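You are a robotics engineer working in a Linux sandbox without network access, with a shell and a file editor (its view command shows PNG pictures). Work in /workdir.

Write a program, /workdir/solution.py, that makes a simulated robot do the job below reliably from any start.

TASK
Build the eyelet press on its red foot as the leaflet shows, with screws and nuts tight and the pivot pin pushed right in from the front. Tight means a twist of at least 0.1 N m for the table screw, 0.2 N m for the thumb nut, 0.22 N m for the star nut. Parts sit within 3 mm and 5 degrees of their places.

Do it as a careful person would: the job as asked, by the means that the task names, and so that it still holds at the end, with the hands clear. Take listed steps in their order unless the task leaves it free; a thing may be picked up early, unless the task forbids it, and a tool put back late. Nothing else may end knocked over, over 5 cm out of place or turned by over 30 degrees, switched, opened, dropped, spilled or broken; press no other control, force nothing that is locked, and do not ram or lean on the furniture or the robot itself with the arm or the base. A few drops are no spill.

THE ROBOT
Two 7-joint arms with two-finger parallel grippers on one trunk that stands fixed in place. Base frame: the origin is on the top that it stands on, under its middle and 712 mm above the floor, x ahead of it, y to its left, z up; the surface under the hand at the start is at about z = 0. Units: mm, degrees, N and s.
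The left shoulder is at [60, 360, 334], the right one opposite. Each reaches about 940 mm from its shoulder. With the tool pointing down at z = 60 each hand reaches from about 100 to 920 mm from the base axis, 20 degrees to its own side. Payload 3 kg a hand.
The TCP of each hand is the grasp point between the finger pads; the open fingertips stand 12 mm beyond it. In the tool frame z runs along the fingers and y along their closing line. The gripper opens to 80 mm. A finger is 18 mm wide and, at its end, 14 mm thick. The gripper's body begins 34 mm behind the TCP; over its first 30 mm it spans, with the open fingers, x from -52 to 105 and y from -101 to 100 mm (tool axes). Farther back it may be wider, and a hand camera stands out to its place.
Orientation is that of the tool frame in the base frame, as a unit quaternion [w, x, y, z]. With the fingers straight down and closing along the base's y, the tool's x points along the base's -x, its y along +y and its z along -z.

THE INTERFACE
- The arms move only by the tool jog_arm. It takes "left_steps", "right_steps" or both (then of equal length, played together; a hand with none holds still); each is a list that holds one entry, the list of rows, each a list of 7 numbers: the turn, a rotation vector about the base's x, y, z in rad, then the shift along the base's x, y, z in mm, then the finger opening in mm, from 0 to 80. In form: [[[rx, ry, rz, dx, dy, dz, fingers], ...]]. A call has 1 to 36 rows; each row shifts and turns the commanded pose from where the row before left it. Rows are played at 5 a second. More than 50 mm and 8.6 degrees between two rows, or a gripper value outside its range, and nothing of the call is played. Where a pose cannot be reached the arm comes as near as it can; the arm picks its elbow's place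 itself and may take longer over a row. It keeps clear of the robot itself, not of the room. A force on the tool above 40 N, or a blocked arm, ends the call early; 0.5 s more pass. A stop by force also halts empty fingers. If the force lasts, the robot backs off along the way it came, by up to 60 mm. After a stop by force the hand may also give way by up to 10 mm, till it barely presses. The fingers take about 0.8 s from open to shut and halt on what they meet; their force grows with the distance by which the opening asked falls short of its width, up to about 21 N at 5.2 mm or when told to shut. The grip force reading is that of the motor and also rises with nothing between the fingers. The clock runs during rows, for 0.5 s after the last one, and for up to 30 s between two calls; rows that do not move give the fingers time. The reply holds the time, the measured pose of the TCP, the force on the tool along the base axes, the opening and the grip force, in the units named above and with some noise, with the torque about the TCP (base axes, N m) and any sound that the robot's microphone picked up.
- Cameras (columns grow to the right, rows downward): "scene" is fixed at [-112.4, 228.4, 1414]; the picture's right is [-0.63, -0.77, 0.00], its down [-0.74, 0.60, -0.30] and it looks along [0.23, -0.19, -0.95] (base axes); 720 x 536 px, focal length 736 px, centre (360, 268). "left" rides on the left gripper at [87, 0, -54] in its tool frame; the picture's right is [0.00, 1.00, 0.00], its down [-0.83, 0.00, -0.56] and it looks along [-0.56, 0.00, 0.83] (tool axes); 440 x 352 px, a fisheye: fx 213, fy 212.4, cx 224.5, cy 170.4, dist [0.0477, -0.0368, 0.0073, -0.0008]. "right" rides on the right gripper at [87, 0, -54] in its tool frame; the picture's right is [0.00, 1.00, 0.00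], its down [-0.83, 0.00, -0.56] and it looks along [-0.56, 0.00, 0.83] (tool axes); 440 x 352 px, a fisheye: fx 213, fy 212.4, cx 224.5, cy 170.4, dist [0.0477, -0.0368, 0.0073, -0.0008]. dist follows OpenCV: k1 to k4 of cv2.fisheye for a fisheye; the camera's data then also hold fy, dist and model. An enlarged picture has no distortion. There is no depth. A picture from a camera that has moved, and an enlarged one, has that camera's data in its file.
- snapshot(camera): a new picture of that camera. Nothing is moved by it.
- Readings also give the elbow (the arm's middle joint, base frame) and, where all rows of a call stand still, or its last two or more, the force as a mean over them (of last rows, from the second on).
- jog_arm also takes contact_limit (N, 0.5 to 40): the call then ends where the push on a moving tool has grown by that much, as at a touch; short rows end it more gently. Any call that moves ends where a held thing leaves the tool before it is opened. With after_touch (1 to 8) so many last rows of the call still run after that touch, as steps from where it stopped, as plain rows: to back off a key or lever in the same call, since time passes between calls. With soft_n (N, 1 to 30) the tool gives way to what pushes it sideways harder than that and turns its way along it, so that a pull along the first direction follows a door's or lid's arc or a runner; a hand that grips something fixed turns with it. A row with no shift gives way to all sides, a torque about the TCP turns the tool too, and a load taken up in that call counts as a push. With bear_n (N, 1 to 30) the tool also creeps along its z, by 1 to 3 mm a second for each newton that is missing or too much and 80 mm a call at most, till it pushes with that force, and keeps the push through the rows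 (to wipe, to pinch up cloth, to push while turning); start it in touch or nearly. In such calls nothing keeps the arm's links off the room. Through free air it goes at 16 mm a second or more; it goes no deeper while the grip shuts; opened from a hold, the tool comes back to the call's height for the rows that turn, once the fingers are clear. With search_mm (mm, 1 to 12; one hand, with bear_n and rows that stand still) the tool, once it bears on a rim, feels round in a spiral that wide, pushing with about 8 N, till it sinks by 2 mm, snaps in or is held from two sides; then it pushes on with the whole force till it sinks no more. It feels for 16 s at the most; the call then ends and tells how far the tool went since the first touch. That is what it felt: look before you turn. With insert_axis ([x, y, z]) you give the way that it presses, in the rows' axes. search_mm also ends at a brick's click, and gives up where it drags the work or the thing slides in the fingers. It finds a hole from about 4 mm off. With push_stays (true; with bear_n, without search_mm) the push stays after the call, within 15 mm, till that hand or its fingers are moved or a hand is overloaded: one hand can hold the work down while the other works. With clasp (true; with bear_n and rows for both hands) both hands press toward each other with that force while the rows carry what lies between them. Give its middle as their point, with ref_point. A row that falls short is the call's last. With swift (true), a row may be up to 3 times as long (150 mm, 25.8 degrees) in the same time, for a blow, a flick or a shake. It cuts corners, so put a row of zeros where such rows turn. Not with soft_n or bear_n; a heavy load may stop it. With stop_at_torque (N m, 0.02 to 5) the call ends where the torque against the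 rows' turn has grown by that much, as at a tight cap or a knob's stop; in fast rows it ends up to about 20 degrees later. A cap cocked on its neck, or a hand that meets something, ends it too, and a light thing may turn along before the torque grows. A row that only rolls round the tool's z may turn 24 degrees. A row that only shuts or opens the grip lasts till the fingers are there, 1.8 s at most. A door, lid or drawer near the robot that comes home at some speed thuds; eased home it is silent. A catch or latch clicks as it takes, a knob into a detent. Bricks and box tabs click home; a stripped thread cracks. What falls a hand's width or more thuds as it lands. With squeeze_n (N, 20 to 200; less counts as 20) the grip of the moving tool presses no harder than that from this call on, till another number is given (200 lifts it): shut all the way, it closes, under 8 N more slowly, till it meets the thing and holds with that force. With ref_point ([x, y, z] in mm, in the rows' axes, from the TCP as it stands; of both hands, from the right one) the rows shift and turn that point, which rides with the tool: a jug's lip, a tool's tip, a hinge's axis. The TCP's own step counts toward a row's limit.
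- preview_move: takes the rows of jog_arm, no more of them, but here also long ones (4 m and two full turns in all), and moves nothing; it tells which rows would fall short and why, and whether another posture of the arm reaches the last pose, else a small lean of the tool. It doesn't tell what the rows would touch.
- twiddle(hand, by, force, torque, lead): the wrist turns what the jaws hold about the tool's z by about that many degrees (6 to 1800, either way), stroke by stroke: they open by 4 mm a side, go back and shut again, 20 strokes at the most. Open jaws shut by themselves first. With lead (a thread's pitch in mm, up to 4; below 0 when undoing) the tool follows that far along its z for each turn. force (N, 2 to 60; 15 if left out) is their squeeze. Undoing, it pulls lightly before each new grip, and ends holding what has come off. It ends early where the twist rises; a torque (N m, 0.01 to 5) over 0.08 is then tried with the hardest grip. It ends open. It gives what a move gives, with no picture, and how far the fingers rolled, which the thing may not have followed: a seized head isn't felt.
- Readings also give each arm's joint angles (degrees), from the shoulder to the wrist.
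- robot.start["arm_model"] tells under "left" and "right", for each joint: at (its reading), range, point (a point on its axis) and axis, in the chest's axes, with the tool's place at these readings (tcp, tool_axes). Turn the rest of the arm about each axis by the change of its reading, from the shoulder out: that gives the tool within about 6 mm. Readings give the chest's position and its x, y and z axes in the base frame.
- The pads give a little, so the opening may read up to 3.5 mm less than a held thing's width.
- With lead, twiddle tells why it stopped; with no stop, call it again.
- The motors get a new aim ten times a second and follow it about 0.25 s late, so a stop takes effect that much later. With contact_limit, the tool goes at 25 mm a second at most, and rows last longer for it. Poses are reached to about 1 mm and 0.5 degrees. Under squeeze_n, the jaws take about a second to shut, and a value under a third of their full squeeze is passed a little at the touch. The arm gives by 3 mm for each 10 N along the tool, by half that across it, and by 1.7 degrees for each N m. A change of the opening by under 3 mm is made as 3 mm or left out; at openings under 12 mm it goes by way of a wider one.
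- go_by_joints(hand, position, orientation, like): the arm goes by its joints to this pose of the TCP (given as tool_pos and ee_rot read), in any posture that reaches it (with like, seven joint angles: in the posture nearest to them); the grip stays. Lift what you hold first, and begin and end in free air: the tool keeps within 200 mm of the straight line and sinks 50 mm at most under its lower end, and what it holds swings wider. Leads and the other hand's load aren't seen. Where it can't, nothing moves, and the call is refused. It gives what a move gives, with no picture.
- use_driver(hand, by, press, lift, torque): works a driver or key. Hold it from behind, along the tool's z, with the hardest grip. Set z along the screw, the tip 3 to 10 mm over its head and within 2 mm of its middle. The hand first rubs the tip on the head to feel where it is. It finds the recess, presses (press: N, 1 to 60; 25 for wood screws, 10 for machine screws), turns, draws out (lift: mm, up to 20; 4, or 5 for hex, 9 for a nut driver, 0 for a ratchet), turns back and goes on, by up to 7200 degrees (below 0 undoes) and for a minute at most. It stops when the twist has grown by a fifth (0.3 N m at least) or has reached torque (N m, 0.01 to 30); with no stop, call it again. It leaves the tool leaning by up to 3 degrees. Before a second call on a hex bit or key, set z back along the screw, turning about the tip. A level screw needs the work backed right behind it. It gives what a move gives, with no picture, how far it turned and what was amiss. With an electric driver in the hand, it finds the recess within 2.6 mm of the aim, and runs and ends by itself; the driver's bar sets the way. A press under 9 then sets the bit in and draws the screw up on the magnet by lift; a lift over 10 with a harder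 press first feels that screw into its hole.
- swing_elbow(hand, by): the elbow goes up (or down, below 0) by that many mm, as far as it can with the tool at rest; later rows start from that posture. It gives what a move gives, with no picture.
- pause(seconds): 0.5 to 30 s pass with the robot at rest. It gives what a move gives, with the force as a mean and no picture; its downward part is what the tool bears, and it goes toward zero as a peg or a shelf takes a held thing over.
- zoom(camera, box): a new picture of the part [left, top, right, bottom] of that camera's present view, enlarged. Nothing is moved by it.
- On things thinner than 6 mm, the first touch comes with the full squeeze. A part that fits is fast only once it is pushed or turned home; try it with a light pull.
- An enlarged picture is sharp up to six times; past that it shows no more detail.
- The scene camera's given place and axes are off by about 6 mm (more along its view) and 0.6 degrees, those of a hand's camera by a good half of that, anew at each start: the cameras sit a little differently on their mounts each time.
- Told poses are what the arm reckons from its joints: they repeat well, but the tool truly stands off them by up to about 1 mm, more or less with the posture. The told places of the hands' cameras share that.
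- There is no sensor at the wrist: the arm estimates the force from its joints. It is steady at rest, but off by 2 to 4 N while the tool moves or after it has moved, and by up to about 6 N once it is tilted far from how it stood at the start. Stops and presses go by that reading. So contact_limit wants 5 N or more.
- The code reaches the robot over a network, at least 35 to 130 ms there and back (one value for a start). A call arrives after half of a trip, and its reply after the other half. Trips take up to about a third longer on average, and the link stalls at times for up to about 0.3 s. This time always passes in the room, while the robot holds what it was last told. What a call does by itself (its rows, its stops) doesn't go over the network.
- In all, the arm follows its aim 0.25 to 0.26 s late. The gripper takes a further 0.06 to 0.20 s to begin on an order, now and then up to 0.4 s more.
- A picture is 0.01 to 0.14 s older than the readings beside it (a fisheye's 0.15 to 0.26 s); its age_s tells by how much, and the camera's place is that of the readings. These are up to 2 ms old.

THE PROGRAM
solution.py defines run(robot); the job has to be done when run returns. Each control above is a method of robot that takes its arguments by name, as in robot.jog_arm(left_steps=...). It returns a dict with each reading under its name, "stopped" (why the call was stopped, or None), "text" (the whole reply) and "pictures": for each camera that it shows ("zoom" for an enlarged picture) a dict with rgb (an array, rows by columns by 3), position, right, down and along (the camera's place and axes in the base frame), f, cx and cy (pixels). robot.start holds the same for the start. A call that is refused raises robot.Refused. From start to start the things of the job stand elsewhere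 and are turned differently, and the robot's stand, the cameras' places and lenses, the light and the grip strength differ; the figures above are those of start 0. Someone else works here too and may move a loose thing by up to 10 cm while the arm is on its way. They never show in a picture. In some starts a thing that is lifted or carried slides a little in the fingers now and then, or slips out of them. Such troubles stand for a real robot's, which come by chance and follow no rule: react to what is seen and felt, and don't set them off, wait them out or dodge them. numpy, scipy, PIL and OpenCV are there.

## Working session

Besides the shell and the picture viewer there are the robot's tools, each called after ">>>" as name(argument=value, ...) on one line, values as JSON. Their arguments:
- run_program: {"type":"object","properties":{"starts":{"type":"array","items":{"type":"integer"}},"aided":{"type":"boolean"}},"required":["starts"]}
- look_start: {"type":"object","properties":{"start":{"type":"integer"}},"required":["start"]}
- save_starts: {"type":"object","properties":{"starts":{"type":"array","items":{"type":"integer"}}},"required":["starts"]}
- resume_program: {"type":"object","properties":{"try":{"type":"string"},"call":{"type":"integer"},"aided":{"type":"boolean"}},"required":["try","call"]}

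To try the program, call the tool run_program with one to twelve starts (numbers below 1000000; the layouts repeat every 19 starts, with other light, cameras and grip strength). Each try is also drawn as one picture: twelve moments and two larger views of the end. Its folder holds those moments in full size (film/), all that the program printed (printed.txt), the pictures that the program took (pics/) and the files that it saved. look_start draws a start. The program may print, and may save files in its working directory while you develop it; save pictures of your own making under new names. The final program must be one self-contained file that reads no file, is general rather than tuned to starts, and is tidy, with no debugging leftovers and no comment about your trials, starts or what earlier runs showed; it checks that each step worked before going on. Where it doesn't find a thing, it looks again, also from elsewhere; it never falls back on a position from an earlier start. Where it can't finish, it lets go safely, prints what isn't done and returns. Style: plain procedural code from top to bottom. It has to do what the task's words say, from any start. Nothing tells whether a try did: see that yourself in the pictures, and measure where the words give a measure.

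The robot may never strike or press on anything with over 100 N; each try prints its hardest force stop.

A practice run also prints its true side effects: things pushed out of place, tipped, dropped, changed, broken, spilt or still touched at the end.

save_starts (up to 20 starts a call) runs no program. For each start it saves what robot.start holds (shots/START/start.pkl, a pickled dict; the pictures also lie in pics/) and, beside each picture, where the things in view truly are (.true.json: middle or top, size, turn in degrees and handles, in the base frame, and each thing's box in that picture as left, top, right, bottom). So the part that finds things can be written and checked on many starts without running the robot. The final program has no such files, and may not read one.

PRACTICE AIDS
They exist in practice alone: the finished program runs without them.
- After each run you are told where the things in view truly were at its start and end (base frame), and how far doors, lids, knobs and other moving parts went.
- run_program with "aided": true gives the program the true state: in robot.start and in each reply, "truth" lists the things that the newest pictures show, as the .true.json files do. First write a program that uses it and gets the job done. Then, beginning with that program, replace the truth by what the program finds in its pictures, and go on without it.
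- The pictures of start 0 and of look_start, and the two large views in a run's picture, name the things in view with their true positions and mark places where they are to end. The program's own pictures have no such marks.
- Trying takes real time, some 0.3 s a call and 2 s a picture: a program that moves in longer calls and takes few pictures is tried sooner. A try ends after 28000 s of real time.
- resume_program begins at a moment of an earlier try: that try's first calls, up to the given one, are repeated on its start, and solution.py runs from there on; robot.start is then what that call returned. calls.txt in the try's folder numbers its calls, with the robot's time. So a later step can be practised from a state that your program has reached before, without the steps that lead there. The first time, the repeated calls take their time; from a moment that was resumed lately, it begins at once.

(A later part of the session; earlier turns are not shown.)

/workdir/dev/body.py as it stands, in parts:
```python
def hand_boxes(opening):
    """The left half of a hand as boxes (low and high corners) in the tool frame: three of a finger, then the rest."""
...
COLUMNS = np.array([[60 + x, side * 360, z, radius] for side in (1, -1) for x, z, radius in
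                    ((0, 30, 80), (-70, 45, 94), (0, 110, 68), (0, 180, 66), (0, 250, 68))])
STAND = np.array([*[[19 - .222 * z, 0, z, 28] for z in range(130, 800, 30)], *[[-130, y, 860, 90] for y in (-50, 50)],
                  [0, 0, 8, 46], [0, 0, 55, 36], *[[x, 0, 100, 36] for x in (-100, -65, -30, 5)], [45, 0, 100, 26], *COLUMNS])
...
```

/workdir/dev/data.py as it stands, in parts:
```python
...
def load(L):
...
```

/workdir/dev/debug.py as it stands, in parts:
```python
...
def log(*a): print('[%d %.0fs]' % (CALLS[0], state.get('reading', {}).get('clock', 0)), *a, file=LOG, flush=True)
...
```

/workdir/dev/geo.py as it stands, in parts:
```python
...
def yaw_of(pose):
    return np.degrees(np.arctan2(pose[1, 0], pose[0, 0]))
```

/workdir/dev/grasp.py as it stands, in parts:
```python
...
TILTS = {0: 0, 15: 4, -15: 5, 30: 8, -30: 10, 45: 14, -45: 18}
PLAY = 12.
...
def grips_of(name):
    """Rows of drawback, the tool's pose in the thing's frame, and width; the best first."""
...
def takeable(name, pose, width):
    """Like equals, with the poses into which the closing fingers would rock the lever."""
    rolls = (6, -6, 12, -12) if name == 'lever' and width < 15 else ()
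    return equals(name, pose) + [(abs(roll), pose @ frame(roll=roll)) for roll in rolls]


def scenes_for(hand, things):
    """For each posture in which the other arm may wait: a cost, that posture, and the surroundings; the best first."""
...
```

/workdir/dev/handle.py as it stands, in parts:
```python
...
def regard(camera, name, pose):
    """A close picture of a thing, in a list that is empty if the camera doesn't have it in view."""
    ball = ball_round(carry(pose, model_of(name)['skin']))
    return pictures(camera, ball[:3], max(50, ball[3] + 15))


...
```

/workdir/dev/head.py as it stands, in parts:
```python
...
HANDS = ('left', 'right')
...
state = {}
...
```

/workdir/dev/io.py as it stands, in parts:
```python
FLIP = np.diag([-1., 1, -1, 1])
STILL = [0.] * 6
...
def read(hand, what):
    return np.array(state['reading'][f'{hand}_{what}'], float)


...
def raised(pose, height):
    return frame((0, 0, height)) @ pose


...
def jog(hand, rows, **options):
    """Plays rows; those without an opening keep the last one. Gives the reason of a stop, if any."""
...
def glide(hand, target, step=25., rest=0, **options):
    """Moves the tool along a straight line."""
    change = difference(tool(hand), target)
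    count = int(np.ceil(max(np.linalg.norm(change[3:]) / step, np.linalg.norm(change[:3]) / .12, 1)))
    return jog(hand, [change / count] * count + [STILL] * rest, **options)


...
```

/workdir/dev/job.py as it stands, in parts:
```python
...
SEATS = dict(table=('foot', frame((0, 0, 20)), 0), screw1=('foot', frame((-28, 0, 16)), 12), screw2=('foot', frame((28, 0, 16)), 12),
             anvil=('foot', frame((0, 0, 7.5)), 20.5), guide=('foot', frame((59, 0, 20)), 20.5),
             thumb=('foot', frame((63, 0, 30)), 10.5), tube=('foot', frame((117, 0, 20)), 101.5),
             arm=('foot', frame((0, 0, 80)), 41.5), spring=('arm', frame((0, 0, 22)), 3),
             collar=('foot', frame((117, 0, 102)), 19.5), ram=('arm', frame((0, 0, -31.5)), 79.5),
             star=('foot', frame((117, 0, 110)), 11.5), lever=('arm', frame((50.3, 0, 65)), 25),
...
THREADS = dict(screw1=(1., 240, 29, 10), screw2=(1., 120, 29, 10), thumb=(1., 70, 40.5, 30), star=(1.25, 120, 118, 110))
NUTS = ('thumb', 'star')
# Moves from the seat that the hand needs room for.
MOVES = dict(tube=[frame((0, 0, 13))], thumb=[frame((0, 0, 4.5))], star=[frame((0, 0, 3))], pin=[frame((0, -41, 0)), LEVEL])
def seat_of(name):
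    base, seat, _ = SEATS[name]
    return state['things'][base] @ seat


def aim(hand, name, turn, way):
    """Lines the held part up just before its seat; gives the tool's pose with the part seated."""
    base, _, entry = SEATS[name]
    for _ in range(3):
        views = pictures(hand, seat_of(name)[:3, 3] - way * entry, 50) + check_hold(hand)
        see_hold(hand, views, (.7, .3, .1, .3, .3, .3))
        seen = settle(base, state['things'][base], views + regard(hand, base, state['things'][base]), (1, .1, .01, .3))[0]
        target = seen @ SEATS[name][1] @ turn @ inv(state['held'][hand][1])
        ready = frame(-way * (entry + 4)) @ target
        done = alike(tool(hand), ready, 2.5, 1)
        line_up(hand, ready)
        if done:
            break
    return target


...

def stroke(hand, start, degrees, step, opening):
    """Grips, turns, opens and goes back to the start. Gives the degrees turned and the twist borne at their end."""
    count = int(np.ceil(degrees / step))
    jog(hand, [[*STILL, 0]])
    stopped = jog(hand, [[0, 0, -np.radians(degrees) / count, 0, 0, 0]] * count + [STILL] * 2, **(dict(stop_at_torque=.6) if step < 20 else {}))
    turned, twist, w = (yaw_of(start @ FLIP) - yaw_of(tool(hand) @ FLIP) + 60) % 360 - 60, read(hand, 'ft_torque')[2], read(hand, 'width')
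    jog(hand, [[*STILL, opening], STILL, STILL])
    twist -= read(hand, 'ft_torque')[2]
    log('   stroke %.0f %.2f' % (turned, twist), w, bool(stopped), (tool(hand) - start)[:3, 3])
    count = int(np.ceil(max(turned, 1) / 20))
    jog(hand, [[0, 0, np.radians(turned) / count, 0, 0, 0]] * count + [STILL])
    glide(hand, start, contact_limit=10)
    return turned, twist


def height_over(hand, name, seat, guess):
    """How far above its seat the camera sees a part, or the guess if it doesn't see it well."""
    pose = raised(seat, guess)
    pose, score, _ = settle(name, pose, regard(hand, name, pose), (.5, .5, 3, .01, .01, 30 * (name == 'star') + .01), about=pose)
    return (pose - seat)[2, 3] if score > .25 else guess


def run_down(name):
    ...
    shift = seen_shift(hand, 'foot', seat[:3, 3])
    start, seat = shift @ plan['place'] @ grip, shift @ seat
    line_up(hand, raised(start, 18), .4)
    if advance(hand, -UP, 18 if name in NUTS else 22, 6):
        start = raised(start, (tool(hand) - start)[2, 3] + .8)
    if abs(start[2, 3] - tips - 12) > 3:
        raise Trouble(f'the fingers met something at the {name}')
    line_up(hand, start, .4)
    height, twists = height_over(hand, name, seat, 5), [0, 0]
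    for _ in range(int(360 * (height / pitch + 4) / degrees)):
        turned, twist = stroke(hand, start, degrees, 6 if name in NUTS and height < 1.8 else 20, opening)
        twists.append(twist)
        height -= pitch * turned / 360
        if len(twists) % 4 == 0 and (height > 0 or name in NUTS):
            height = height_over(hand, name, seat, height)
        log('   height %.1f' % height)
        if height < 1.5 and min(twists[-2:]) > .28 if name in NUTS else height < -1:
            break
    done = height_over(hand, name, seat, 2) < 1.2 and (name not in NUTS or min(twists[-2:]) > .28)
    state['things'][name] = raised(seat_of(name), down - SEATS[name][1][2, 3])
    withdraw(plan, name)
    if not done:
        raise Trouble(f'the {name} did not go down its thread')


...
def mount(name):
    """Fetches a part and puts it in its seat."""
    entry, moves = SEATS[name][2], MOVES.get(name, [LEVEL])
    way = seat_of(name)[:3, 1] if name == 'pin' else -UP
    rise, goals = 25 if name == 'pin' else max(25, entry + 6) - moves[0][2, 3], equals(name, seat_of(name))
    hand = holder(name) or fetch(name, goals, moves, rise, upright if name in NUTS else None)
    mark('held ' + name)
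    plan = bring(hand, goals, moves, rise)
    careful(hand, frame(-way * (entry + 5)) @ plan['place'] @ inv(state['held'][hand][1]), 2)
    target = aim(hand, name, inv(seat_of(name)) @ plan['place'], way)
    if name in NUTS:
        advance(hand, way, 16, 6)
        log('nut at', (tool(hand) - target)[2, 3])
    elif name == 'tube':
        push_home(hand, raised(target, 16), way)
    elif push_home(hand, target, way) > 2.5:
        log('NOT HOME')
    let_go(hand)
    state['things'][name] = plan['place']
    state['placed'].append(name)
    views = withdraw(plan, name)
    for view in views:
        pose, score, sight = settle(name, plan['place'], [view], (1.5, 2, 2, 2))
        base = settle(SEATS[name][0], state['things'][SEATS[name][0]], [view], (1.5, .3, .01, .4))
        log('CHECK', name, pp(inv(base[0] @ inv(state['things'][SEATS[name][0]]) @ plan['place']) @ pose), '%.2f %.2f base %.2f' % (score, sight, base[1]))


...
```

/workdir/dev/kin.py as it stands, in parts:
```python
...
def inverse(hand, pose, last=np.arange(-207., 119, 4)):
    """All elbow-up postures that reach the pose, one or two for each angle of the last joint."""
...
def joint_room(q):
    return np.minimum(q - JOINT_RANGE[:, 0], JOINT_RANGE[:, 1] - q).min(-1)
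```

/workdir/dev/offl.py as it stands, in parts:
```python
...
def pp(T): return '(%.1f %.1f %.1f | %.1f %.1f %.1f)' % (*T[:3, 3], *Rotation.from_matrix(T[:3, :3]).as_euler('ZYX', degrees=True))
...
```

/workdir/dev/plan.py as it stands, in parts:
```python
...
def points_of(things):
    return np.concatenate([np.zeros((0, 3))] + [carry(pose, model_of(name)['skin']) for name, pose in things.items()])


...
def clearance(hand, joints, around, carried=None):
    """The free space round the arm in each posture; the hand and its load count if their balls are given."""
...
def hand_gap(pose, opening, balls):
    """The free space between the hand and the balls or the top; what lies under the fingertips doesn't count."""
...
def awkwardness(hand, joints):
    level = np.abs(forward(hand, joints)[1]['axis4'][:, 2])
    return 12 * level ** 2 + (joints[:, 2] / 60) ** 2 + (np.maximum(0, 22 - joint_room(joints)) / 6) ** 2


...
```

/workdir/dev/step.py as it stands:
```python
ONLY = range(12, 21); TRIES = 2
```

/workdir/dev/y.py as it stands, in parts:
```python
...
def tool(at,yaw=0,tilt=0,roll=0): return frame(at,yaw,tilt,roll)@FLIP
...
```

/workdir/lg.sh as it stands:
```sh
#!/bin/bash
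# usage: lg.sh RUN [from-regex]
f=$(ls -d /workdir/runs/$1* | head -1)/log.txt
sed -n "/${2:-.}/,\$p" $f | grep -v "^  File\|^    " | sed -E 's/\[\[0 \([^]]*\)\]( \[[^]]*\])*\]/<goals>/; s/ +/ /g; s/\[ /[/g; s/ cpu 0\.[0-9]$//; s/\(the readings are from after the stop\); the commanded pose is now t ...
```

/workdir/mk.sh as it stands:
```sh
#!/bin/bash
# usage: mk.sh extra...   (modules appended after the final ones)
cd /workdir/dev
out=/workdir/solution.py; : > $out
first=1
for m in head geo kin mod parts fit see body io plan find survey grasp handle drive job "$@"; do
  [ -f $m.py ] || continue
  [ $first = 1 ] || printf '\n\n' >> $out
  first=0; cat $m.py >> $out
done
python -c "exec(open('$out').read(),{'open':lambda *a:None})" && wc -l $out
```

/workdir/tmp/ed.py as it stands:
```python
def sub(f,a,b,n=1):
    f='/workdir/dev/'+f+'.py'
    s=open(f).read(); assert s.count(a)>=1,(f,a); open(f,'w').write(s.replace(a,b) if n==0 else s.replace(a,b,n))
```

View /workdir/tmp/a.png

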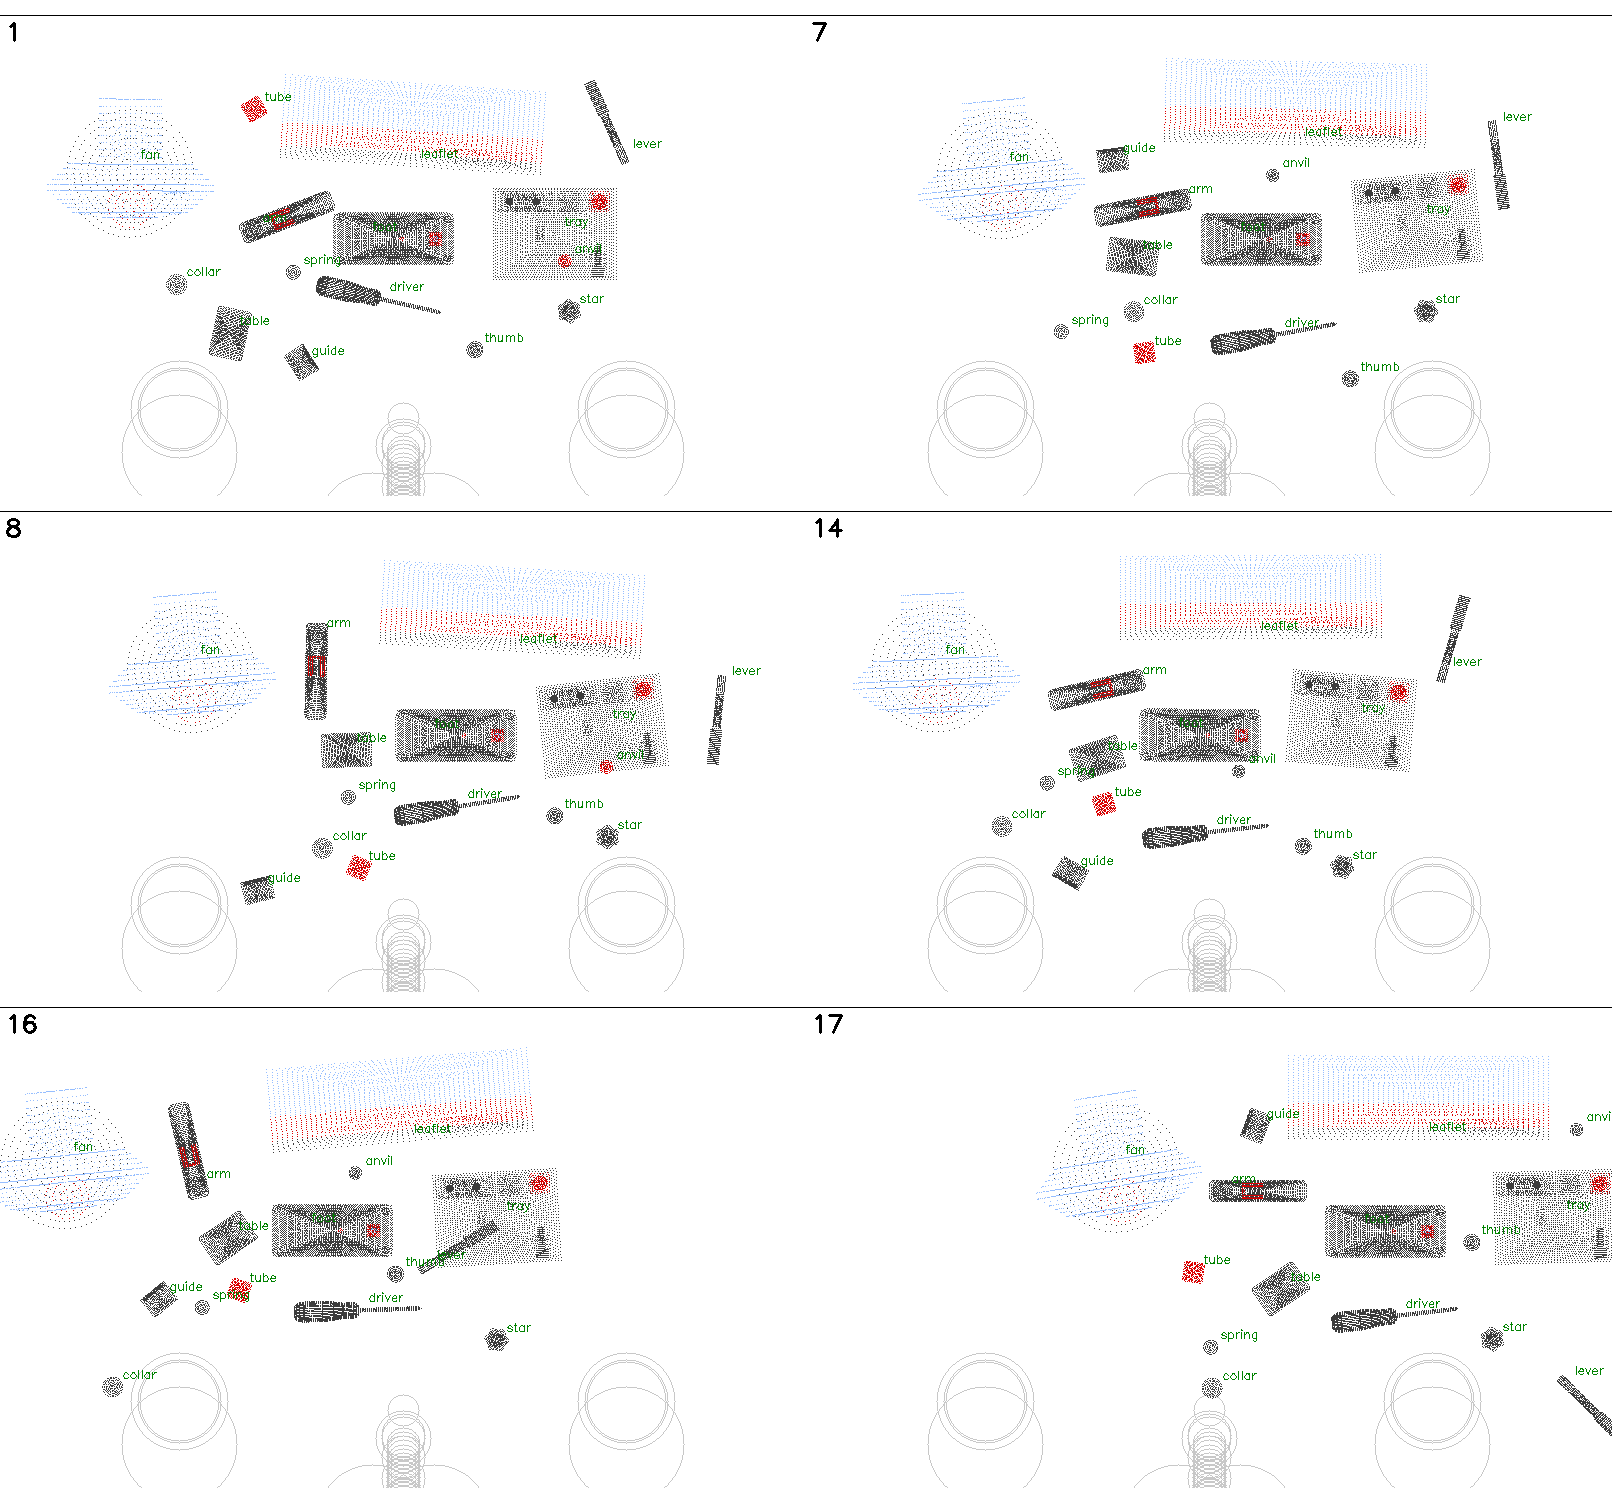

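```bash
cd /workdir && cat > tmp/why.py <<'E'
exec(open('dev/offl.py').read())
LAY=pickle.load(open('tmp/layouts.pkl','rb'))
def colgap(T,op):
    local=(COLUMNS[:,:3]-T[:3,3])@T[:3,:3];local[:,1]=abs(local[:,1])
    return min((np.linalg.norm(np.maximum(np.maximum(lo-local,local-hi),0),axis=1)-COLUMNS[:,3]).min() for lo,hi in hand_boxes(op))
TILTS.update({60:20,-60:24})
for arg in sys.argv[1:]:
    L,name=arg.split(':');L=int(L)
    state.clear();state.update(things=dict(LAY[L]),held={},reading={h+'_joint angles':[-45,-30,0,115,0,95,0] for h in HANDS},failed=[]);th=state['things']
    for n,(base,seat,entry) in SEATS.items():
        if n==name or name=='driver' and n=='anvil': break
        th[n]=th[base]@seat
    others={k:v for k,v in th.items() if k!=name};P=points_of(others);solids=np.r_[np.c_[P,np.zeros(len(P))],STAND];rows=[]
    for dr,grip,w in grips_of(name):
        for c,pl in takeable(name,th[name],w):
            T=pl@grip;g=hand_gap(T,w+PLAY,solids);cg=colgap(T,w+PLAY)
            if g<0 or cg<18: continue
            r=[]
            for h in HANDS:
                q=inverse(h,T)
                if not len(q): r.append('--');continue
                best=None
                for _,_,ar in scenes_for(h,others):
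                    cl=clearance(h,q,ar);aw=awkwardness(h,q);i=np.argmin(aw+np.where(cl>10,0,100-cl))
                    if best is None or cl[i]>best[0]: best=(cl[i],aw[i],joint_room(q)[i])
                r.append('cl%.0f aw%.0f jr%.0f'%best)
            if r!=['--','--']: rows.append((min(g,8)+min(cg,36)/2-dr/10,'tilt %.0f yaw %.0f x%.0f gap %.0f col %.0f  L %s  R %s'%(np.degrees(np.arcsin(grip[2,0])),yaw_of(T@FLIP),grip[0,3],g,cg,*r)))
    print(arg,len(rows),pp(th[name]));[print('   ',r[1]) for r in sorted(rows,reverse=True)[:7]]
E
export OMP_NUM_THREADS=1; python tmp/why.py 1:tube 8:star 12:star 16:collar > tmp/p1.txt 2>&1 & python tmp/why.py 17:collar 17:driver 9:star 0:star 14:guide 5:lever > tmp/p2.txt 2>&1; wait; cat tmp/p1.txt tmp/p2.txt
```

```text
1:tube 36 (544.0 240.0 0.0 | -148.0 0.0 0.0)
    tilt 15 yaw 122 x0 gap 9 col 331  L cl11 aw8 jr5  R cl17 aw2 jr28
    tilt -15 yaw -58 x0 gap 12 col 331  L cl11 aw8 jr5  R cl3 aw11 jr2
    tilt 30 yaw 32 x0 gap 15 col 356  L cl-6 aw2 jr57  R --
    tilt -30 yaw -58 x0 gap 15 col 313  L cl-29 aw0 jr38  R --
    tilt -30 yaw -148 x0 gap 15 col 356  L cl-6 aw2 jr38  R --
    tilt 45 yaw 32 x0 gap 15 col 364  L cl-48 aw0 jr62  R --
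    tilt -45 yaw -148 x0 gap 15 col 364  L cl-48 aw0 jr50  R --
8:star 0 (170.0 -330.0 0.0 | 0.0 0.0 0.0)
12:star 2 (176.0 -354.0 0.0 | -103.0 0.0 0.0)
    tilt -30 yaw -163 x0 gap 1 col 19  L cl40 aw0 jr42  R cl40 aw7 jr7
    tilt -30 yaw 167 x0 gap 1 col 18  L cl40 aw0 jr32  R cl40 aw7 jr7
16:collar 1 (83.0 468.0 0.0 | -74.0 0.0 0.0)
    tilt -30 yaw -104 x0 gap 4 col 19  L cl40 aw6 jr8  R --
17:collar 21 (81.0 -5.0 0.0 | -20.0 0.0 0.0)
    tilt -45 yaw 175 x0 gap 0 col 174  L cl40 aw0 jr31  R cl40 aw0 jr27
    tilt -45 yaw 160 x0 gap 0 col 162  L cl40 aw0 jr35  R cl40 aw1 jr23
    tilt -45 yaw 145 x0 gap 0 col 149  L cl40 aw0 jr39  R cl40 aw0 jr20
    tilt -45 yaw 130 x0 gap 0 col 142  L cl40 aw0 jr38  R cl40 aw0 jr19
    tilt -45 yaw -170 x0 gap 0 col 181  L cl40 aw0 jr27  R cl40 aw0 jr31
    tilt -45 yaw -155 x0 gap 0 col 167  L cl40 aw2 jr23  R cl40 aw0 jr35
    tilt -45 yaw -140 x0 gap 0 col 157  L cl40 aw0 jr21  R cl40 aw0 jr38
17:driver 12 (197.6 -301.3 13.0 | -83.4 2.0 0.0)
    tilt 30 yaw 97 x-65 gap 15 col 36  L cl40 aw0 jr25  R cl40 aw6 jr7
    tilt -30 yaw -83 x-65 gap 11 col 36  L cl40 aw0 jr32  R cl40 aw6 jr7
    tilt 45 yaw 97 x-65 gap 13 col 45  L cl15 aw3 jr13  R cl40 aw5 jr9
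    tilt 15 yaw 97 x-65 gap 15 col 26  L cl40 aw0 jr22  R cl40 aw1 jr17
    tilt -15 yaw -83 x-65 gap 15 col 26  L cl40 aw0 jr41  R cl40 aw1 jr17
    tilt 45 yaw 97 x-42 gap 9 col 24  L cl16 aw2 jr15  R cl29 aw7 jr7
    tilt -45 yaw -83 x-65 gap 0 col 45  L cl15 aw3 jr13  R cl40 aw5 jr9
9:star 17 (181.0 -307.0 0.0 | -74.0 0.0 0.0)
    tilt -15 yaw -164 x0 gap 15 col 23  L cl30 aw0 jr50  R cl30 aw2 jr13
    tilt -15 yaw -134 x0 gap 15 col 21  L cl28 aw0 jr52  R cl28 aw2 jr13
    tilt 45 yaw 16 x0 gap 15 col 23  L cl24 aw0 jr45  R cl40 aw8 jr6
    tilt 45 yaw 46 x0 gap 13 col 22  L cl40 aw0 jr52  R cl40 aw8 jr7
    tilt -30 yaw -164 x0 gap 1 col 37  L cl40 aw0 jr49  R cl40 aw9 jr5
    tilt 45 yaw -14 x0 gap 15 col 20  L cl40 aw0 jr33  R cl40 aw9 jr6
    tilt -45 yaw -164 x0 gap 0 col 36  L cl24 aw0 jr45  R cl40 aw8 jr6
0:star 8 (186.0 -352.0 0.0 | -65.0 0.0 0.0)
    tilt -30 yaw 175 x0 gap 1 col 31  L cl40 aw0 jr35  R cl40 aw8 jr5
    tilt -45 yaw 175 x0 gap 0 col 30  L cl40 aw0 jr25  R cl40 aw9 jr6
    tilt 60 yaw -5 x0 gap 0 col 30  L --  R cl28 aw2 jr14
    tilt -60 yaw 175 x0 gap 0 col 30  L --  R cl28 aw2 jr14
    tilt -30 yaw -155 x0 gap 1 col 24  L cl40 aw0 jr44  R cl40 aw7 jr6
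    tilt -45 yaw -155 x0 gap 0 col 23  L cl11 aw0 jr41  R cl40 aw9 jr6
    tilt 60 yaw 25 x0 gap 0 col 23  L cl-27 aw0 jr36  R cl35 aw2 jr14
14:guide 12 (112.0 223.0 0.0 | -30.0 0.0 0.0)
    tilt 30 yaw -30 x0 gap 15 col 21  L cl40 aw7 jr7  R cl21 aw0 jr57
    tilt -30 yaw 150 x0 gap 0 col 32  L cl40 aw7 jr7  R cl21 aw0 jr57
    tilt 45 yaw -30 x0 gap 0 col 30  L cl11 aw6 jr8  R cl11 aw0 jr58
    tilt 45 yaw -30 x-8 gap 4 col 23  L cl11 aw7 jr7  R cl11 aw0 jr59
    tilt -45 yaw 150 x0 gap 0 col 30  L cl11 aw6 jr8  R cl11 aw0 jr58
    tilt 60 yaw -30 x0 gap 0 col 30  L cl-22 aw1 jr16  R cl-22 aw1 jr52
    tilt -60 yaw 150 x0 gap 0 col 30  L cl-22 aw1 jr16  R cl-22 aw1 jr52
5:lever 288 (403.9 -82.1 12.3 | 92.0 -1.3 -0.0)
    tilt 0 yaw -88 x-60 gap 0 col 242  L cl32 aw0 jr56  R cl31 aw0 jr22
    tilt 0 yaw -88 x-60 gap 0 col 237  L cl22 aw0 jr58  R cl25 aw0 jr22
    tilt 0 yaw -88 x-60 gap 0 col 232  L cl14 aw0 jr59  R cl17 aw0 jr22
    tilt 0 yaw -88 x-60 gap 0 col 228  L cl5 aw0 jr59  R cl5 aw0 jr22
    tilt 0 yaw -88 x-60 gap 0 col 222  L cl-6 aw0 jr57  R cl-6 aw0 jr25
    tilt 0 yaw 92 x-60 gap 0 col 242  L cl15 aw6 jr14  R cl32 aw0 jr29
    tilt 0 yaw 92 x-60 gap 0 col 237  L cl30 aw4 jr18  R cl26 aw0 jr26
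```

```bash
cd /workdir && python - <<'E'
import sys; sys.path.insert(0,'tmp')
from ed import sub
s=open('dev/job.py').read()
a=s.index('def stroke(');b=s.index('def height_over')
s=s[:a]+'''def stroke(hand, start, degrees, opening, torque=None):
    """Grips, turns (slowly, if up to a torque), opens and goes back. Gives the degrees turned and whether it was stopped."""
    count = int(np.ceil(degrees / (5 if torque else 20)))
    jog(hand, [[*STILL, 0]])
    stopped = jog(hand, [[0, 0, -np.radians(degrees) / count, 0, 0, 0]] * count + [STILL] * 2, **(dict(stop_at_torque=torque) if torque else {}))
    turned, twist, w = (yaw_of(start @ FLIP) - yaw_of(tool(hand) @ FLIP) + 60) % 360 - 60, read(hand, 'ft_torque')[2], read(hand, 'width')
    jog(hand, [[*STILL, opening], STILL, STILL])
    log('   stroke %.0f %.2f %.2f' % (turned, twist, read(hand, 'ft_torque')[2]), w, bool(stopped))
    count = int(np.ceil(max(turned, 1) / 20))
    jog(hand, [[0, 0, np.radians(turned) / count, 0, 0, 0]] * count + [STILL])
    glide(hand, start, contact_limit=10)
    return turned, bool(stopped)


'''+s[b:]
a=s.index("    height, twists = height_over");b=s.index("    state['things'][name] = raised(seat_of(name)")
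s=s[:a]+'''    height, stops = height_over(hand, name, seat, 5), 0
    for count in range(int(360 * (height / pitch + 4) / degrees)):
        turned, stopped = stroke(hand, start, degrees, opening, NUTS.get(name) if height < 1.2 else None)
        stops = stops + 1 if stopped else 0
        height -= pitch * turned / 360
        if count % 4 == 3 and (height > 0 or name in NUTS):
            height = height_over(hand, name, seat, height)
        log('   height %.1f' % height)
        if stops == 2 or height < -1 and name not in NUTS:
            break
    done = height_over(hand, name, seat, 2) < 1.2 and (name not in NUTS or stops == 2)
'''+s[b:]
s=s.replace("NUTS = ('thumb', 'star')","# The twist (N m) at which the turning of a nut ends.\nNUTS = dict(thumb=.38, star=.5)")
s=s.replace("views + regard(hand, base, state['things'][base]), (1, .1, .01, .3))[0]","views + regard(hand, base, state['things'][base]), GIVE[base])[0]")
s=s.replace("(1.5, .3, .01, .4))","GIVE[SEATS[name][0]])")
s=s.replace("# Moves from the seat","# How far the things that others sit on may seem off their noted poses: sideways, in height, in tilt and in yaw.\nGIVE = dict(foot=(1, .1, .01, .3), arm=(1, 1, .8, .8))\n# Moves from the seat")
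open('dev/job.py','w').write(s)
E
echo "ONLY = [0, *range(8, 21)]; TRIES = 2" > dev/step.py; ./mk.sh debug step t2
```

```text
1819 /workdir/solution.py
```

>>> run_program(starts=[11,6,10,13])

```text
start 11: the program ran to its end; ended at 1031 s after 709 calls; force stops 0; side effects: none; picture: runs/034_start11/film.png
truly, at the start (base frame, mm): press table middle [287.0, 182.0, 4.0], turned -87.0 degrees; eyelet anvil middle [551.0, -283.0, 17.0], turned -38.0 degrees; edge guide middle [201.0, 175.0, 9.0], turned -29.0 degrees; spacer tube middle [256.0, 319.0, 30.0], turned -69.0 degrees; press arm middle [392.0, 213.0, 39.0], turned -85.0 degrees; clamp collar middle [241.0, 389.0, 4.0], turned 60.0 degrees; return spring middle [194.0, 249.0, 13.0], turned -69.0 degrees; press ram middle [400.0, -307.0, 52.0], turned -99.0 degrees; press lever middle [408.0, -407.0, 11.0], turned -32.0 degrees; pivot pin middle [306.0, -290.0, 20.0], turned -99.0 degrees; table screw middle [422.0, -163.0, 19.0], turned -99.0 degrees; table screw middle [415.0, -206.0, 19.0], turned -99.0 degrees; thumb nut middle [222.0, -148.0, 8.0], turned -99.0 degrees; star nut middle [226.0, -226.0, 8.0], turned -92.0 degrees; desk fan vanes middle [414.0, 443.0, 265.0], turned to 0.0 degrees (shut 0.0, open 180.0); leaflet middle [564.0, -21.0, 133.0], turned -89.0 degrees
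truly, at the end (base frame, mm): press table middle [334.0, 64.0, 24.0], turned 90.0 degrees; eyelet anvil middle [334.0, 64.0, 25.0], turned 96.0 degrees; edge guide middle [334.0, 6.0, 29.0], turned -90.0 degrees; spacer tube middle [334.0, -52.0, 50.0], turned -90.0 degrees; press arm middle [334.0, 7.0, 118.0], turned -90.0 degrees; clamp collar middle [241.0, 389.0, 4.0], turned 60.0 degrees; return spring middle [333.0, 65.0, 111.0], turned -147.0 degrees; press ram middle [400.0, -307.0, 52.0], turned -99.0 degrees; press lever middle [408.0, -407.0, 11.0], turned -32.0 degrees; pivot pin middle [306.0, -290.0, 20.0], turned -99.0 degrees; table screw middle [422.0, -163.0, 19.0], turned -99.0 degrees; table screw middle [415.0, -206.0, 19.0], turned -99.0 degrees; thumb nut middle [334.0, 2.0, 38.0], turned -76.0 degrees; star nut middle [226.0, -226.0, 8.0], turned -92.0 degrees; desk fan vanes middle [414.0, 443.0, 265.0], turned to 0.0 degrees (shut 0.0, open 180.0)
truly, parts that move: desk fan vanes turns from 0 (shut) to 180 (open) degrees: 0 at the start, 0 to 0 on the way, 0 at the end; desk fan speed dial turns from 0 (shut) to 120 (open) degrees: 0 at the start, 0 to 0 on the way, 0 at the end
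T: collar no free way for the right arm
T: collar no free way for the right arm
FAILED n
    else: raise Trouble('gave up')
          ^^^^^^^^^^^^^^^^^^^^^^^^
<run_path>.Trouble: gave up

start 6: the program ran to its end; ended at 1463 s after 955 calls; force stops 1, the hardest at 71 N; side effects: none; picture: runs/034_start6/film.png
truly, at the start (base frame, mm): press table middle [309.0, 84.0, 4.0], turned 77.0 degrees; eyelet anvil middle [410.0, -15.0, 17.0], turned -176.0 degrees; edge guide middle [198.0, 146.0, 9.0], turned 161.0 degrees; spacer tube middle [202.0, 236.0, 30.0], turned 58.0 degrees; press arm middle [407.0, 96.0, 39.0], turned -89.0 degrees; clamp collar middle [261.0, 303.0, 4.0], turned -40.0 degrees; return spring middle [101.0, 88.0, 13.0], turned 22.0 degrees; press ram middle [400.0, -409.0, 52.0], turned -98.0 degrees; press lever middle [362.0, -308.0, 20.0], turned -98.0 degrees; pivot pin middle [305.0, -393.0, 20.0], turned -98.0 degrees; table screw middle [421.0, -266.0, 19.0], turned -98.0 degrees; table screw middle [415.0, -308.0, 19.0], turned -98.0 degrees; thumb nut middle [209.0, -236.0, 8.0], turned -127.0 degrees; star nut middle [105.0, -210.0, 8.0], turned -113.0 degrees; desk fan plug middle [685.0, 130.0, 160.0], turned -90.0 degrees; leaflet middle [579.0, -125.0, 133.0], turned -93.0 degrees
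truly, at the end (base frame, mm): press table middle [334.0, -35.0, 24.0], turned 90.0 degrees; eyelet anvil middle [334.0, -36.0, 25.0], turned -146.0 degrees; edge guide middle [335.0, -94.0, 29.0], turned -90.0 degrees; spacer tube middle [334.0, -153.0, 50.0], turned 90.0 degrees; press arm middle [334.0, -94.0, 119.0], turned -90.0 degrees; clamp collar middle [333.0, -152.0, 106.0], turned 172.0 degrees; return spring middle [334.0, -36.0, 115.0], turned 61.0 degrees; press ram middle [335.0, -36.0, 94.0], turned -150.0 degrees; press lever middle [334.0, -26.0, 145.0], turned -90.0 degrees; pivot pin middle [333.0, -85.0, 145.0], turned -91.0 degrees; table screw middle [421.0, -265.0, 19.0], turned -98.0 degrees; table screw middle [415.0, -308.0, 19.0], turned -98.0 degrees; thumb nut middle [334.0, -98.0, 38.0], turned 136.0 degrees; star nut middle [334.0, -152.0, 118.0], turned -131.0 degrees; desk fan vanes middle [414.0, 343.0, 265.0], turned to 0.0 degrees (shut 0.0, open 180.0)
truly, parts that move: desk fan vanes turns from 0 (shut) to 180 (open) degrees: 0 at the start, 0 to 0 on the way, 0 at the end; desk fan speed dial turns from 0 (shut) to 120 (open) degrees: 0 at the start, 0 to 0 on the way, 0 at the end
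T: star the left hand fell short
DONE

start 10: the program ran to its end; ended at 316 s after 323 calls; force stops 0; side effects: none; picture: runs/034_start10/film.png
truly, at the start (base frame, mm): press table middle [274.0, 164.0, 4.0], turned -12.0 degrees; eyelet anvil middle [246.0, -388.0, 17.0], turned -93.0 degrees; edge guide middle [85.0, 208.0, 9.0], turned 176.0 degrees; spacer tube middle [520.0, 257.0, 30.0], turned -174.0 degrees; press arm middle [418.0, 186.0, 39.0], turned -88.0 degrees; clamp collar middle [227.0, 251.0, 4.0], turned 116.0 degrees; return spring middle [188.0, 167.0, 13.0], turned -95.0 degrees; press ram middle [390.0, -288.0, 52.0], turned -97.0 degrees; press lever middle [533.0, -342.0, 11.0], turned 172.0 degrees; pivot pin middle [295.0, -274.0, 20.0], turned -97.0 degrees; table screw middle [408.0, -144.0, 19.0], turned -97.0 degrees; table screw middle [403.0, -187.0, 19.0], turned -97.0 degrees; thumb nut middle [117.0, -54.0, 8.0], turned -81.0 degrees; star nut middle [203.0, -278.0, 8.0], turned -41.0 degrees; desk fan vanes middle [414.0, 443.0, 265.0], turned to 0.0 degrees (shut 0.0, open 180.0); desk fan plug middle [685.0, 230.0, 160.0], turned -90.0 degrees
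truly, at the end (base frame, mm): press table middle [334.0, 65.0, 24.0], turned 90.0 degrees; eyelet anvil middle [332.0, -168.0, 62.0], turned -117.0 degrees; edge guide middle [85.0, 208.0, 9.0], turned 176.0 degrees; spacer tube middle [520.0, 257.0, 30.0], turned -174.0 degrees; press arm middle [418.0, 186.0, 39.0], turned -88.0 degrees; clamp collar middle [227.0, 251.0, 4.0], turned 116.0 degrees; return spring middle [188.0, 167.0, 13.0], turned -95.0 degrees; press ram middle [390.0, -288.0, 52.0], turned -97.0 degrees; press lever middle [533.0, -342.0, 11.0], turned 172.0 degrees; pivot pin middle [295.0, -274.0, 20.0], turned -97.0 degrees; table screw middle [408.0, -144.0, 19.0], turned -97.0 degrees; table screw middle [403.0, -187.0, 19.0], turned -97.0 degrees; thumb nut middle [117.0, -54.0, 8.0], turned -81.0 degrees; star nut middle [203.0, -278.0, 8.0], turned -41.0 degrees; desk fan vanes middle [414.0, 443.0, 265.0], turned to 0.0 degrees (shut 0.0, open 180.0)
truly, parts that move: desk fan vanes turns from 0 (shut) to 180 (open) degrees: 0 at the start, 0 to 0 on the way, 0 at the end; desk fan speed dial turns from 0 (shut) to 120 (open) degrees: 0 at the start, 0 to 0 on the way, 0 at the end
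T: anvil the left arm was stopped on its way
FAILED e(f'the {hand} arm was stopped on its way')
<run_path>.Trouble: the left arm was stopped on its way

start 13: the program ran to its end; ended at 1533 s after 958 calls; force stops 0; side effects: none; picture: runs/034_start13/film.png
truly, at the start (base frame, mm): press table middle [275.0, 195.0, 4.0], turned 86.0 degrees; eyelet anvil middle [299.0, -301.0, 25.0], turned 172.0 degrees; edge guide middle [152.0, 68.0, 9.0], turned -148.0 degrees; spacer tube middle [269.0, 320.0, 30.0], turned 166.0 degrees; press arm middle [315.0, 82.0, 39.0], turned -21.0 degrees; clamp collar middle [455.0, 107.0, 4.0], turned -63.0 degrees; return spring middle [200.0, 274.0, 13.0], turned -36.0 degrees; press ram middle [419.0, -392.0, 52.0], turned -81.0 degrees; press lever middle [116.0, -66.0, 11.0], turned -95.0 degrees; pivot pin middle [324.0, -404.0, 20.0], turned -81.0 degrees; table screw middle [397.0, -248.0, 19.0], turned -81.0 degrees; table screw middle [403.0, -291.0, 19.0], turned -81.0 degrees; thumb nut middle [190.0, -249.0, 8.0], turned 88.0 degrees; star nut middle [214.0, -381.0, 8.0], turned -115.0 degrees; desk fan vanes middle [414.0, 343.0, 265.0], turned to 0.0 degrees (shut 0.0, open 180.0); desk fan plug middle [685.0, 130.0, 160.0], turned -90.0 degrees
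truly, at the end (base frame, mm): press table middle [334.0, -35.0, 24.0], turned -90.0 degrees; eyelet anvil middle [334.0, -35.0, 25.0], turned -174.0 degrees; edge guide middle [335.0, -94.0, 29.0], turned -90.0 degrees; spacer tube middle [334.0, -152.0, 50.0], turned -89.0 degrees; press arm middle [334.0, -94.0, 119.0], turned -90.0 degrees; clamp collar middle [334.0, -152.0, 106.0], turned 81.0 degrees; return spring middle [334.0, -36.0, 115.0], turned -84.0 degrees; press ram middle [334.0, -35.0, 94.0], turned -135.0 degrees; press lever middle [334.0, -26.0, 145.0], turned -90.0 degrees; pivot pin middle [333.0, -85.0, 145.0], turned -90.0 degrees; table screw middle [397.0, -248.0, 19.0], turned -81.0 degrees; table screw middle [403.0, -291.0, 19.0], turned -81.0 degrees; thumb nut middle [334.0, -98.0, 38.0], turned 18.0 degrees; star nut middle [334.0, -152.0, 118.0], turned -79.0 degrees; desk fan vanes middle [414.0, 343.0, 265.0], turned to 0.0 degrees (shut 0.0, open 180.0)
truly, parts that move: desk fan vanes turns from 0 (shut) to 180 (open) degrees: 0 at the start, 0 to 0 on the way, 0 at the end; desk fan speed dial turns from 0 (shut) to 120 (open) degrees: 0 at the start, 0 to 0 on the way, 0 at the end
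T: star the left hand fell short
DONE
```

```bash
cd /workdir; W=200 ./lg.sh 034_start6 "MARK stock" | grep "stroke\|CHECK\|TROUBLE\| > \|SLID\|push_home\|nut at\|refused" | sed 's/stopped in row/row/; s/the force on the tool changed by as much as was asked.*/touch/; s/the torque grew.*/torque/' | awk '/stroke/{printf "%s/%s/%s/%s ", $4,$5,$6,substr($8,1,1); next} {print}' | cut -c1-900
```

```text
[161 163s] > jog_arm row 5 (left hand): touch
[161 163s] push_home left (334.0 -35.7 36.2 | 90.1 -14.9 -179.9) [-0. -0. -1.] -> 0.19
[166 172s] CHECK table (0.1 -0.6 0.4 | 0.2 0.1 0.1) 0.76 1.00 base 0.50
[166 172s] CHECK table (0.2 -0.5 0.6 | 0.2 0.3 0.1) 0.72 1.00 base 0.51
[193 216s] > jog_arm row 4 (left hand): touch
[194 224s] > jog_arm the left tool went since the first touch: [-0.9, -0.6, -0.1] / row 5 (left hand): it sank and bears again, or is held from two sides; the commanded pose is now the meas
[194 224s] push_home left (334.0 -35.3 41.2 | 150.2 -0.3 -179.9) [-0. -0. -1.] -> 0.16
[199 233s] CHECK anvil (0.3 -0.6 -0.3 | -0.2 -0.3 0.2) 0.71 0.41 base 0.35
[199 233s] CHECK anvil (-0.2 -0.5 -0.8 | -0.1 0.6 0.3) 0.76 0.54 base 0.00
[236 298s] > jog_arm row 14 (right hand): touch
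[236 298s] push_home right (333.9 -85.6 37.7 | -90.2 -29.9 180.0) [-0. -0. -1.] -> 0.24
[241 307s] CHECK guide (-0.4 0.6 0 | 0 0.1 -0.1) 0.80 0.86 base 0.49
[241 307s] CHECK guide (-0.7 0.6 0.5 | 0 0.3 -0.1) 0.84 0.85 base 0.59
[271 361s] > jog_arm row 6 (left hand): touch
[271 361s] nut at 6.086170961004768
[276 369s] CHECK thumb (1.3 -0.2 3.4 | -0.3 0.3 -0.3) 0.46 1.00 base 0.42
[276 369s] CHECK thumb (1.7 0.1 1.7 | -0.3 -0.2 -0.1) 0.53 1.00 base 0.59
70/0.19/0.25/F 70/0.22/0.19/F 70/0.11/0.13/F 70/0.07/0.17/F 70/0.12/0.15/F 70/0.13/0.18/F 70/0.17/-0.05/F 70/0.21/0.15/F 70/0.00/0.02/F 71/0.10/0.03/F 71/0.18/0.20/F 70/0.03/0.06/F 70/-0.05/-0.02/F 70/0.04/0.02/F 70/0.05/0.08/F 70/0.17/0.19/F 70/0.24/0.15/F 70/0.09/0.11/F 70/0.19/0.13/F 71/0.20/0.15/F 70/0.09/0.12/F 70/0.19/0.21/F 70/0.30/0.11/F 70/-0.02/0.32/F 70/0.14/0.17/F 70/0.14/0.17/F 70/0.04/0.11/F 70/0.27/0.23/F 70/0.16/0.29/F 70/0.08/0.10/F [458 642s] > jog_arm row 14 (right hand): torque
64/-0.06/0.09/T [463 648s] > jog_arm row 3 (right hand): torque
11/-0.04/0.07/T [509 729s] push_home right (335.2 -151.8 97.9 | 179.7 -29.8 -179.7) [-0. -0. -1.] -> -4.00
[514 738s] CHECK tube (-0.4 0 0.6 | -0.5 -0.2 0.6) 0.80 0.56 base 0.68
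[514 738s] CHECK tube (-0.4 -0.3 -0.1 | -0.4 -0.1 0.2) 0.69 0.57 base 0.62
[546 789s] > jog_arm row 26 (right hand): touch
[546 789s] push_home right (333.8 -84.4 149.8 | -90.2 -0.2 179.9) [-0. -0. -1.] -> -0.11
[551 796s] CHECK arm (0.3 -1.1 -1.2 | 0.5 -1.1 -0.3) 0.62 1.00 base 0.69
[551 796s] CHECK arm (0.0 -0.6 -0.9 | 0.2 -1.1 -0.3) 0.58 1.00 base 0.68
[573 848s] SLID spring (0.6 0 -2.6 | 0 -0.6 0)
[593 869s] > jog_arm row 6 (right hand): touch
[593 869s] push_home right (334.3 -33.6 121.7 | -120.4 -16.5 -179.3) [-0. -0. -1.] -> 0.75
[598 876s] CHECK spring (-1.3 -0.5 -0.9 | -0.1 -0.7 0.1) 0.20 0.59 base 0.30
[598 876s] CHECK spring (-1.6 -0.4 -0.1 | 0 -0.9 0.1) 0.47 0.61 base 0.30
[632 951s] > jog_arm row 14 (right hand): touch
[633 968s] > jog_arm the right tool went since the first touch: [-0.4, 1.3, -0.7] / row 5 (right hand): the force on the tool passed its limit at 71 N 
[633 968s] push_home right (334.0 -152.0 115.9 | 60.0 14.9 -180.0) [-0. -0. -1.] -> 0.51
[638 974s] CHECK collar (0 -0.7 0 | 0 -0.4 0.3) 0.73 0.73 base 0.00
[638 974s] CHECK collar (0 -0.7 0.1 | 0 0.1 0.5) 0.63 0.81 base 0.00
[685 1060s] > jog_arm row 9 (left hand): touch
[685 1060s] push_home left (333.4 -34.5 141.3 | -119.9 -15.6 -179.6) [-0. -0. -1.] -> -1.23
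[690 1068s] CHECK ram (-0.1 -0.8 0.4 | -0.4 -0.6 -0.3) 0.41 0.20 base 0.37
[690 1068s] CHECK ram (-0.3 -0.4 0.6 | -0.4 -0.2 -0.2) 0.47 0.28 base 0.36
[693 1075s] refused left [64.13 0.64 7.25 137.22 10.54 40.4 38.65] [87.17 10.09 3.7 134.33 -1.11 35.6 -19. ] other [-77.3 -30.2 -1.9 115.2 -1. 94.8 0.8] (51.7 -155.0 159.5 | 69.3 0 -180.0)
[694 1076s] refused left [75.65 5.37 5.48 135.78 4.71 38. 9.82] [87.17 10.09 3.7 134.33 -1.11 35.6 -19. ] other [-77.3 -30.2 -1.9 115.2 -1. 94.8 0.8] (51.7 -155.0 159.5 | 69.3 0 -180.0)
[695 1078s] refused left [81.41 7.73 4.59 135.05 1.8 36.8 -4.59] [87.17 10.09 3.7 134.33 -1.11 35.6 -19. ] other [-77.2 -30.2 -1.9 115.2 -1. 94.8 0.8] (51.7 -155.0 159.5 | 69.3 0 -180.0)
[712 1104s] > jog_arm left hand out of reach, approached as far as the arm can: row 2 (row 2: the arm would meet the robot's body; short by 5.0 mm and 0 degrees)
[712 1104s] TROUBLE mount star the left hand fell short
[729 1128s] > jog_arm row 5 (left hand): touch
[729 1128s] nut at 7.900039808361413
[734 1133s] CHECK star (-1.0 -0.1 -1.6 | 0 -0.8 0.1) 0.19 1.00 base 0.00
[734 1133s] CHECK star (-0.9 0.2 -1.0 | -0.1 -0.5 -0.3) 0.16 1.00 base 0.00
120/0.31/0.33/F 120/0.26/0.20/F 120/0.19/0.15/F 120/0.24/0.21/F 120/0.09/0.14/F 120/0.17/0.15/F 120/0.15/0.15/F 120/0.13/0.16/F 120/0.30/0.27/F 120/0.16/0.06/F 120/0.25/0.24/F 120/0.16/0.09/F 120/0.23/0.23/F 120/0.18/0.18/F 120/0.16/0.21/F 120/0.25/0.12/F 120/0.15/0.16/F 120/0.23/0.15/F 119/0.66/0.22/F [850 1318s] > jog_arm row 8 (left hand): torque
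29/0.25/0.13/T [856 1323s] > jog_arm row 2 (left hand): torque
1/0.14/0.22/T [893 1377s] > jog_arm row 18 (left hand): touch
[893 1377s] push_home left (334.2 -49.6 151.9 | 89.7 0 -180.0) [-0. -0. -1.] -> 0.23
[898 1383s] CHECK lever (0.3 0.9 0.1 | 0.7 -0.3 -0.1) 0.61 0.84 base 0.44
[898 1383s] CHECK lever (0.2 1.0 0.6 | 0.5 -0.3 0.1) 0.63 0.84 base 0.45
[904 1396s] refused left [47.31 37.09 27.58 88.67 -2.87 58.19 23.9 ] [73.93 56.87 -0.83 57.55 0.76 65.58 65. ] other [28.8 -29.8 0.8 114.9 0.5 95.2 -0.3] (282.5 -389.1 147.0 | 171.8 0 180.0)
[905 1398s] refused left [60.62 46.98 13.38 73.11 -1.05 61.89 44.45] [73.93 56.87 -0.83 57.55 0.76 65.58 65. ] other [28.8 -29.9 0.8 114.9 0.5 95.2 -0.3] (282.5 -389.1 147.0 | 171.8 0 180.0)
[906 1399s] refused left [67.27 51.93 6.27 65.33 -0.14 63.74 54.73] [73.93 56.87 -0.83 57.55 0.76 65.58 65. ] other [28.8 -29.9 0.8 114.9 0.5 95.2 -0.3] (282.5 -389.1 147.0 | 171.8 0 180.0)
[941 1450s] > jog_arm row 23 (left hand): touch
[941 1450s] push_home left (309.5 -85.1 147.9 | -180.0 0.1 180.0) [1. -0. 0.] -> -0.02
[946 1456s] CHECK pin (-0.6 -0.2 0.5 | -0.1 0.2 0) 0.36 0.36 base 0.55
[946 1456s] CHECK pin (-0.6 -0.3 0.4 | -0.6 0.1 -0.1) 0.43 0.34 base 0.47
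```

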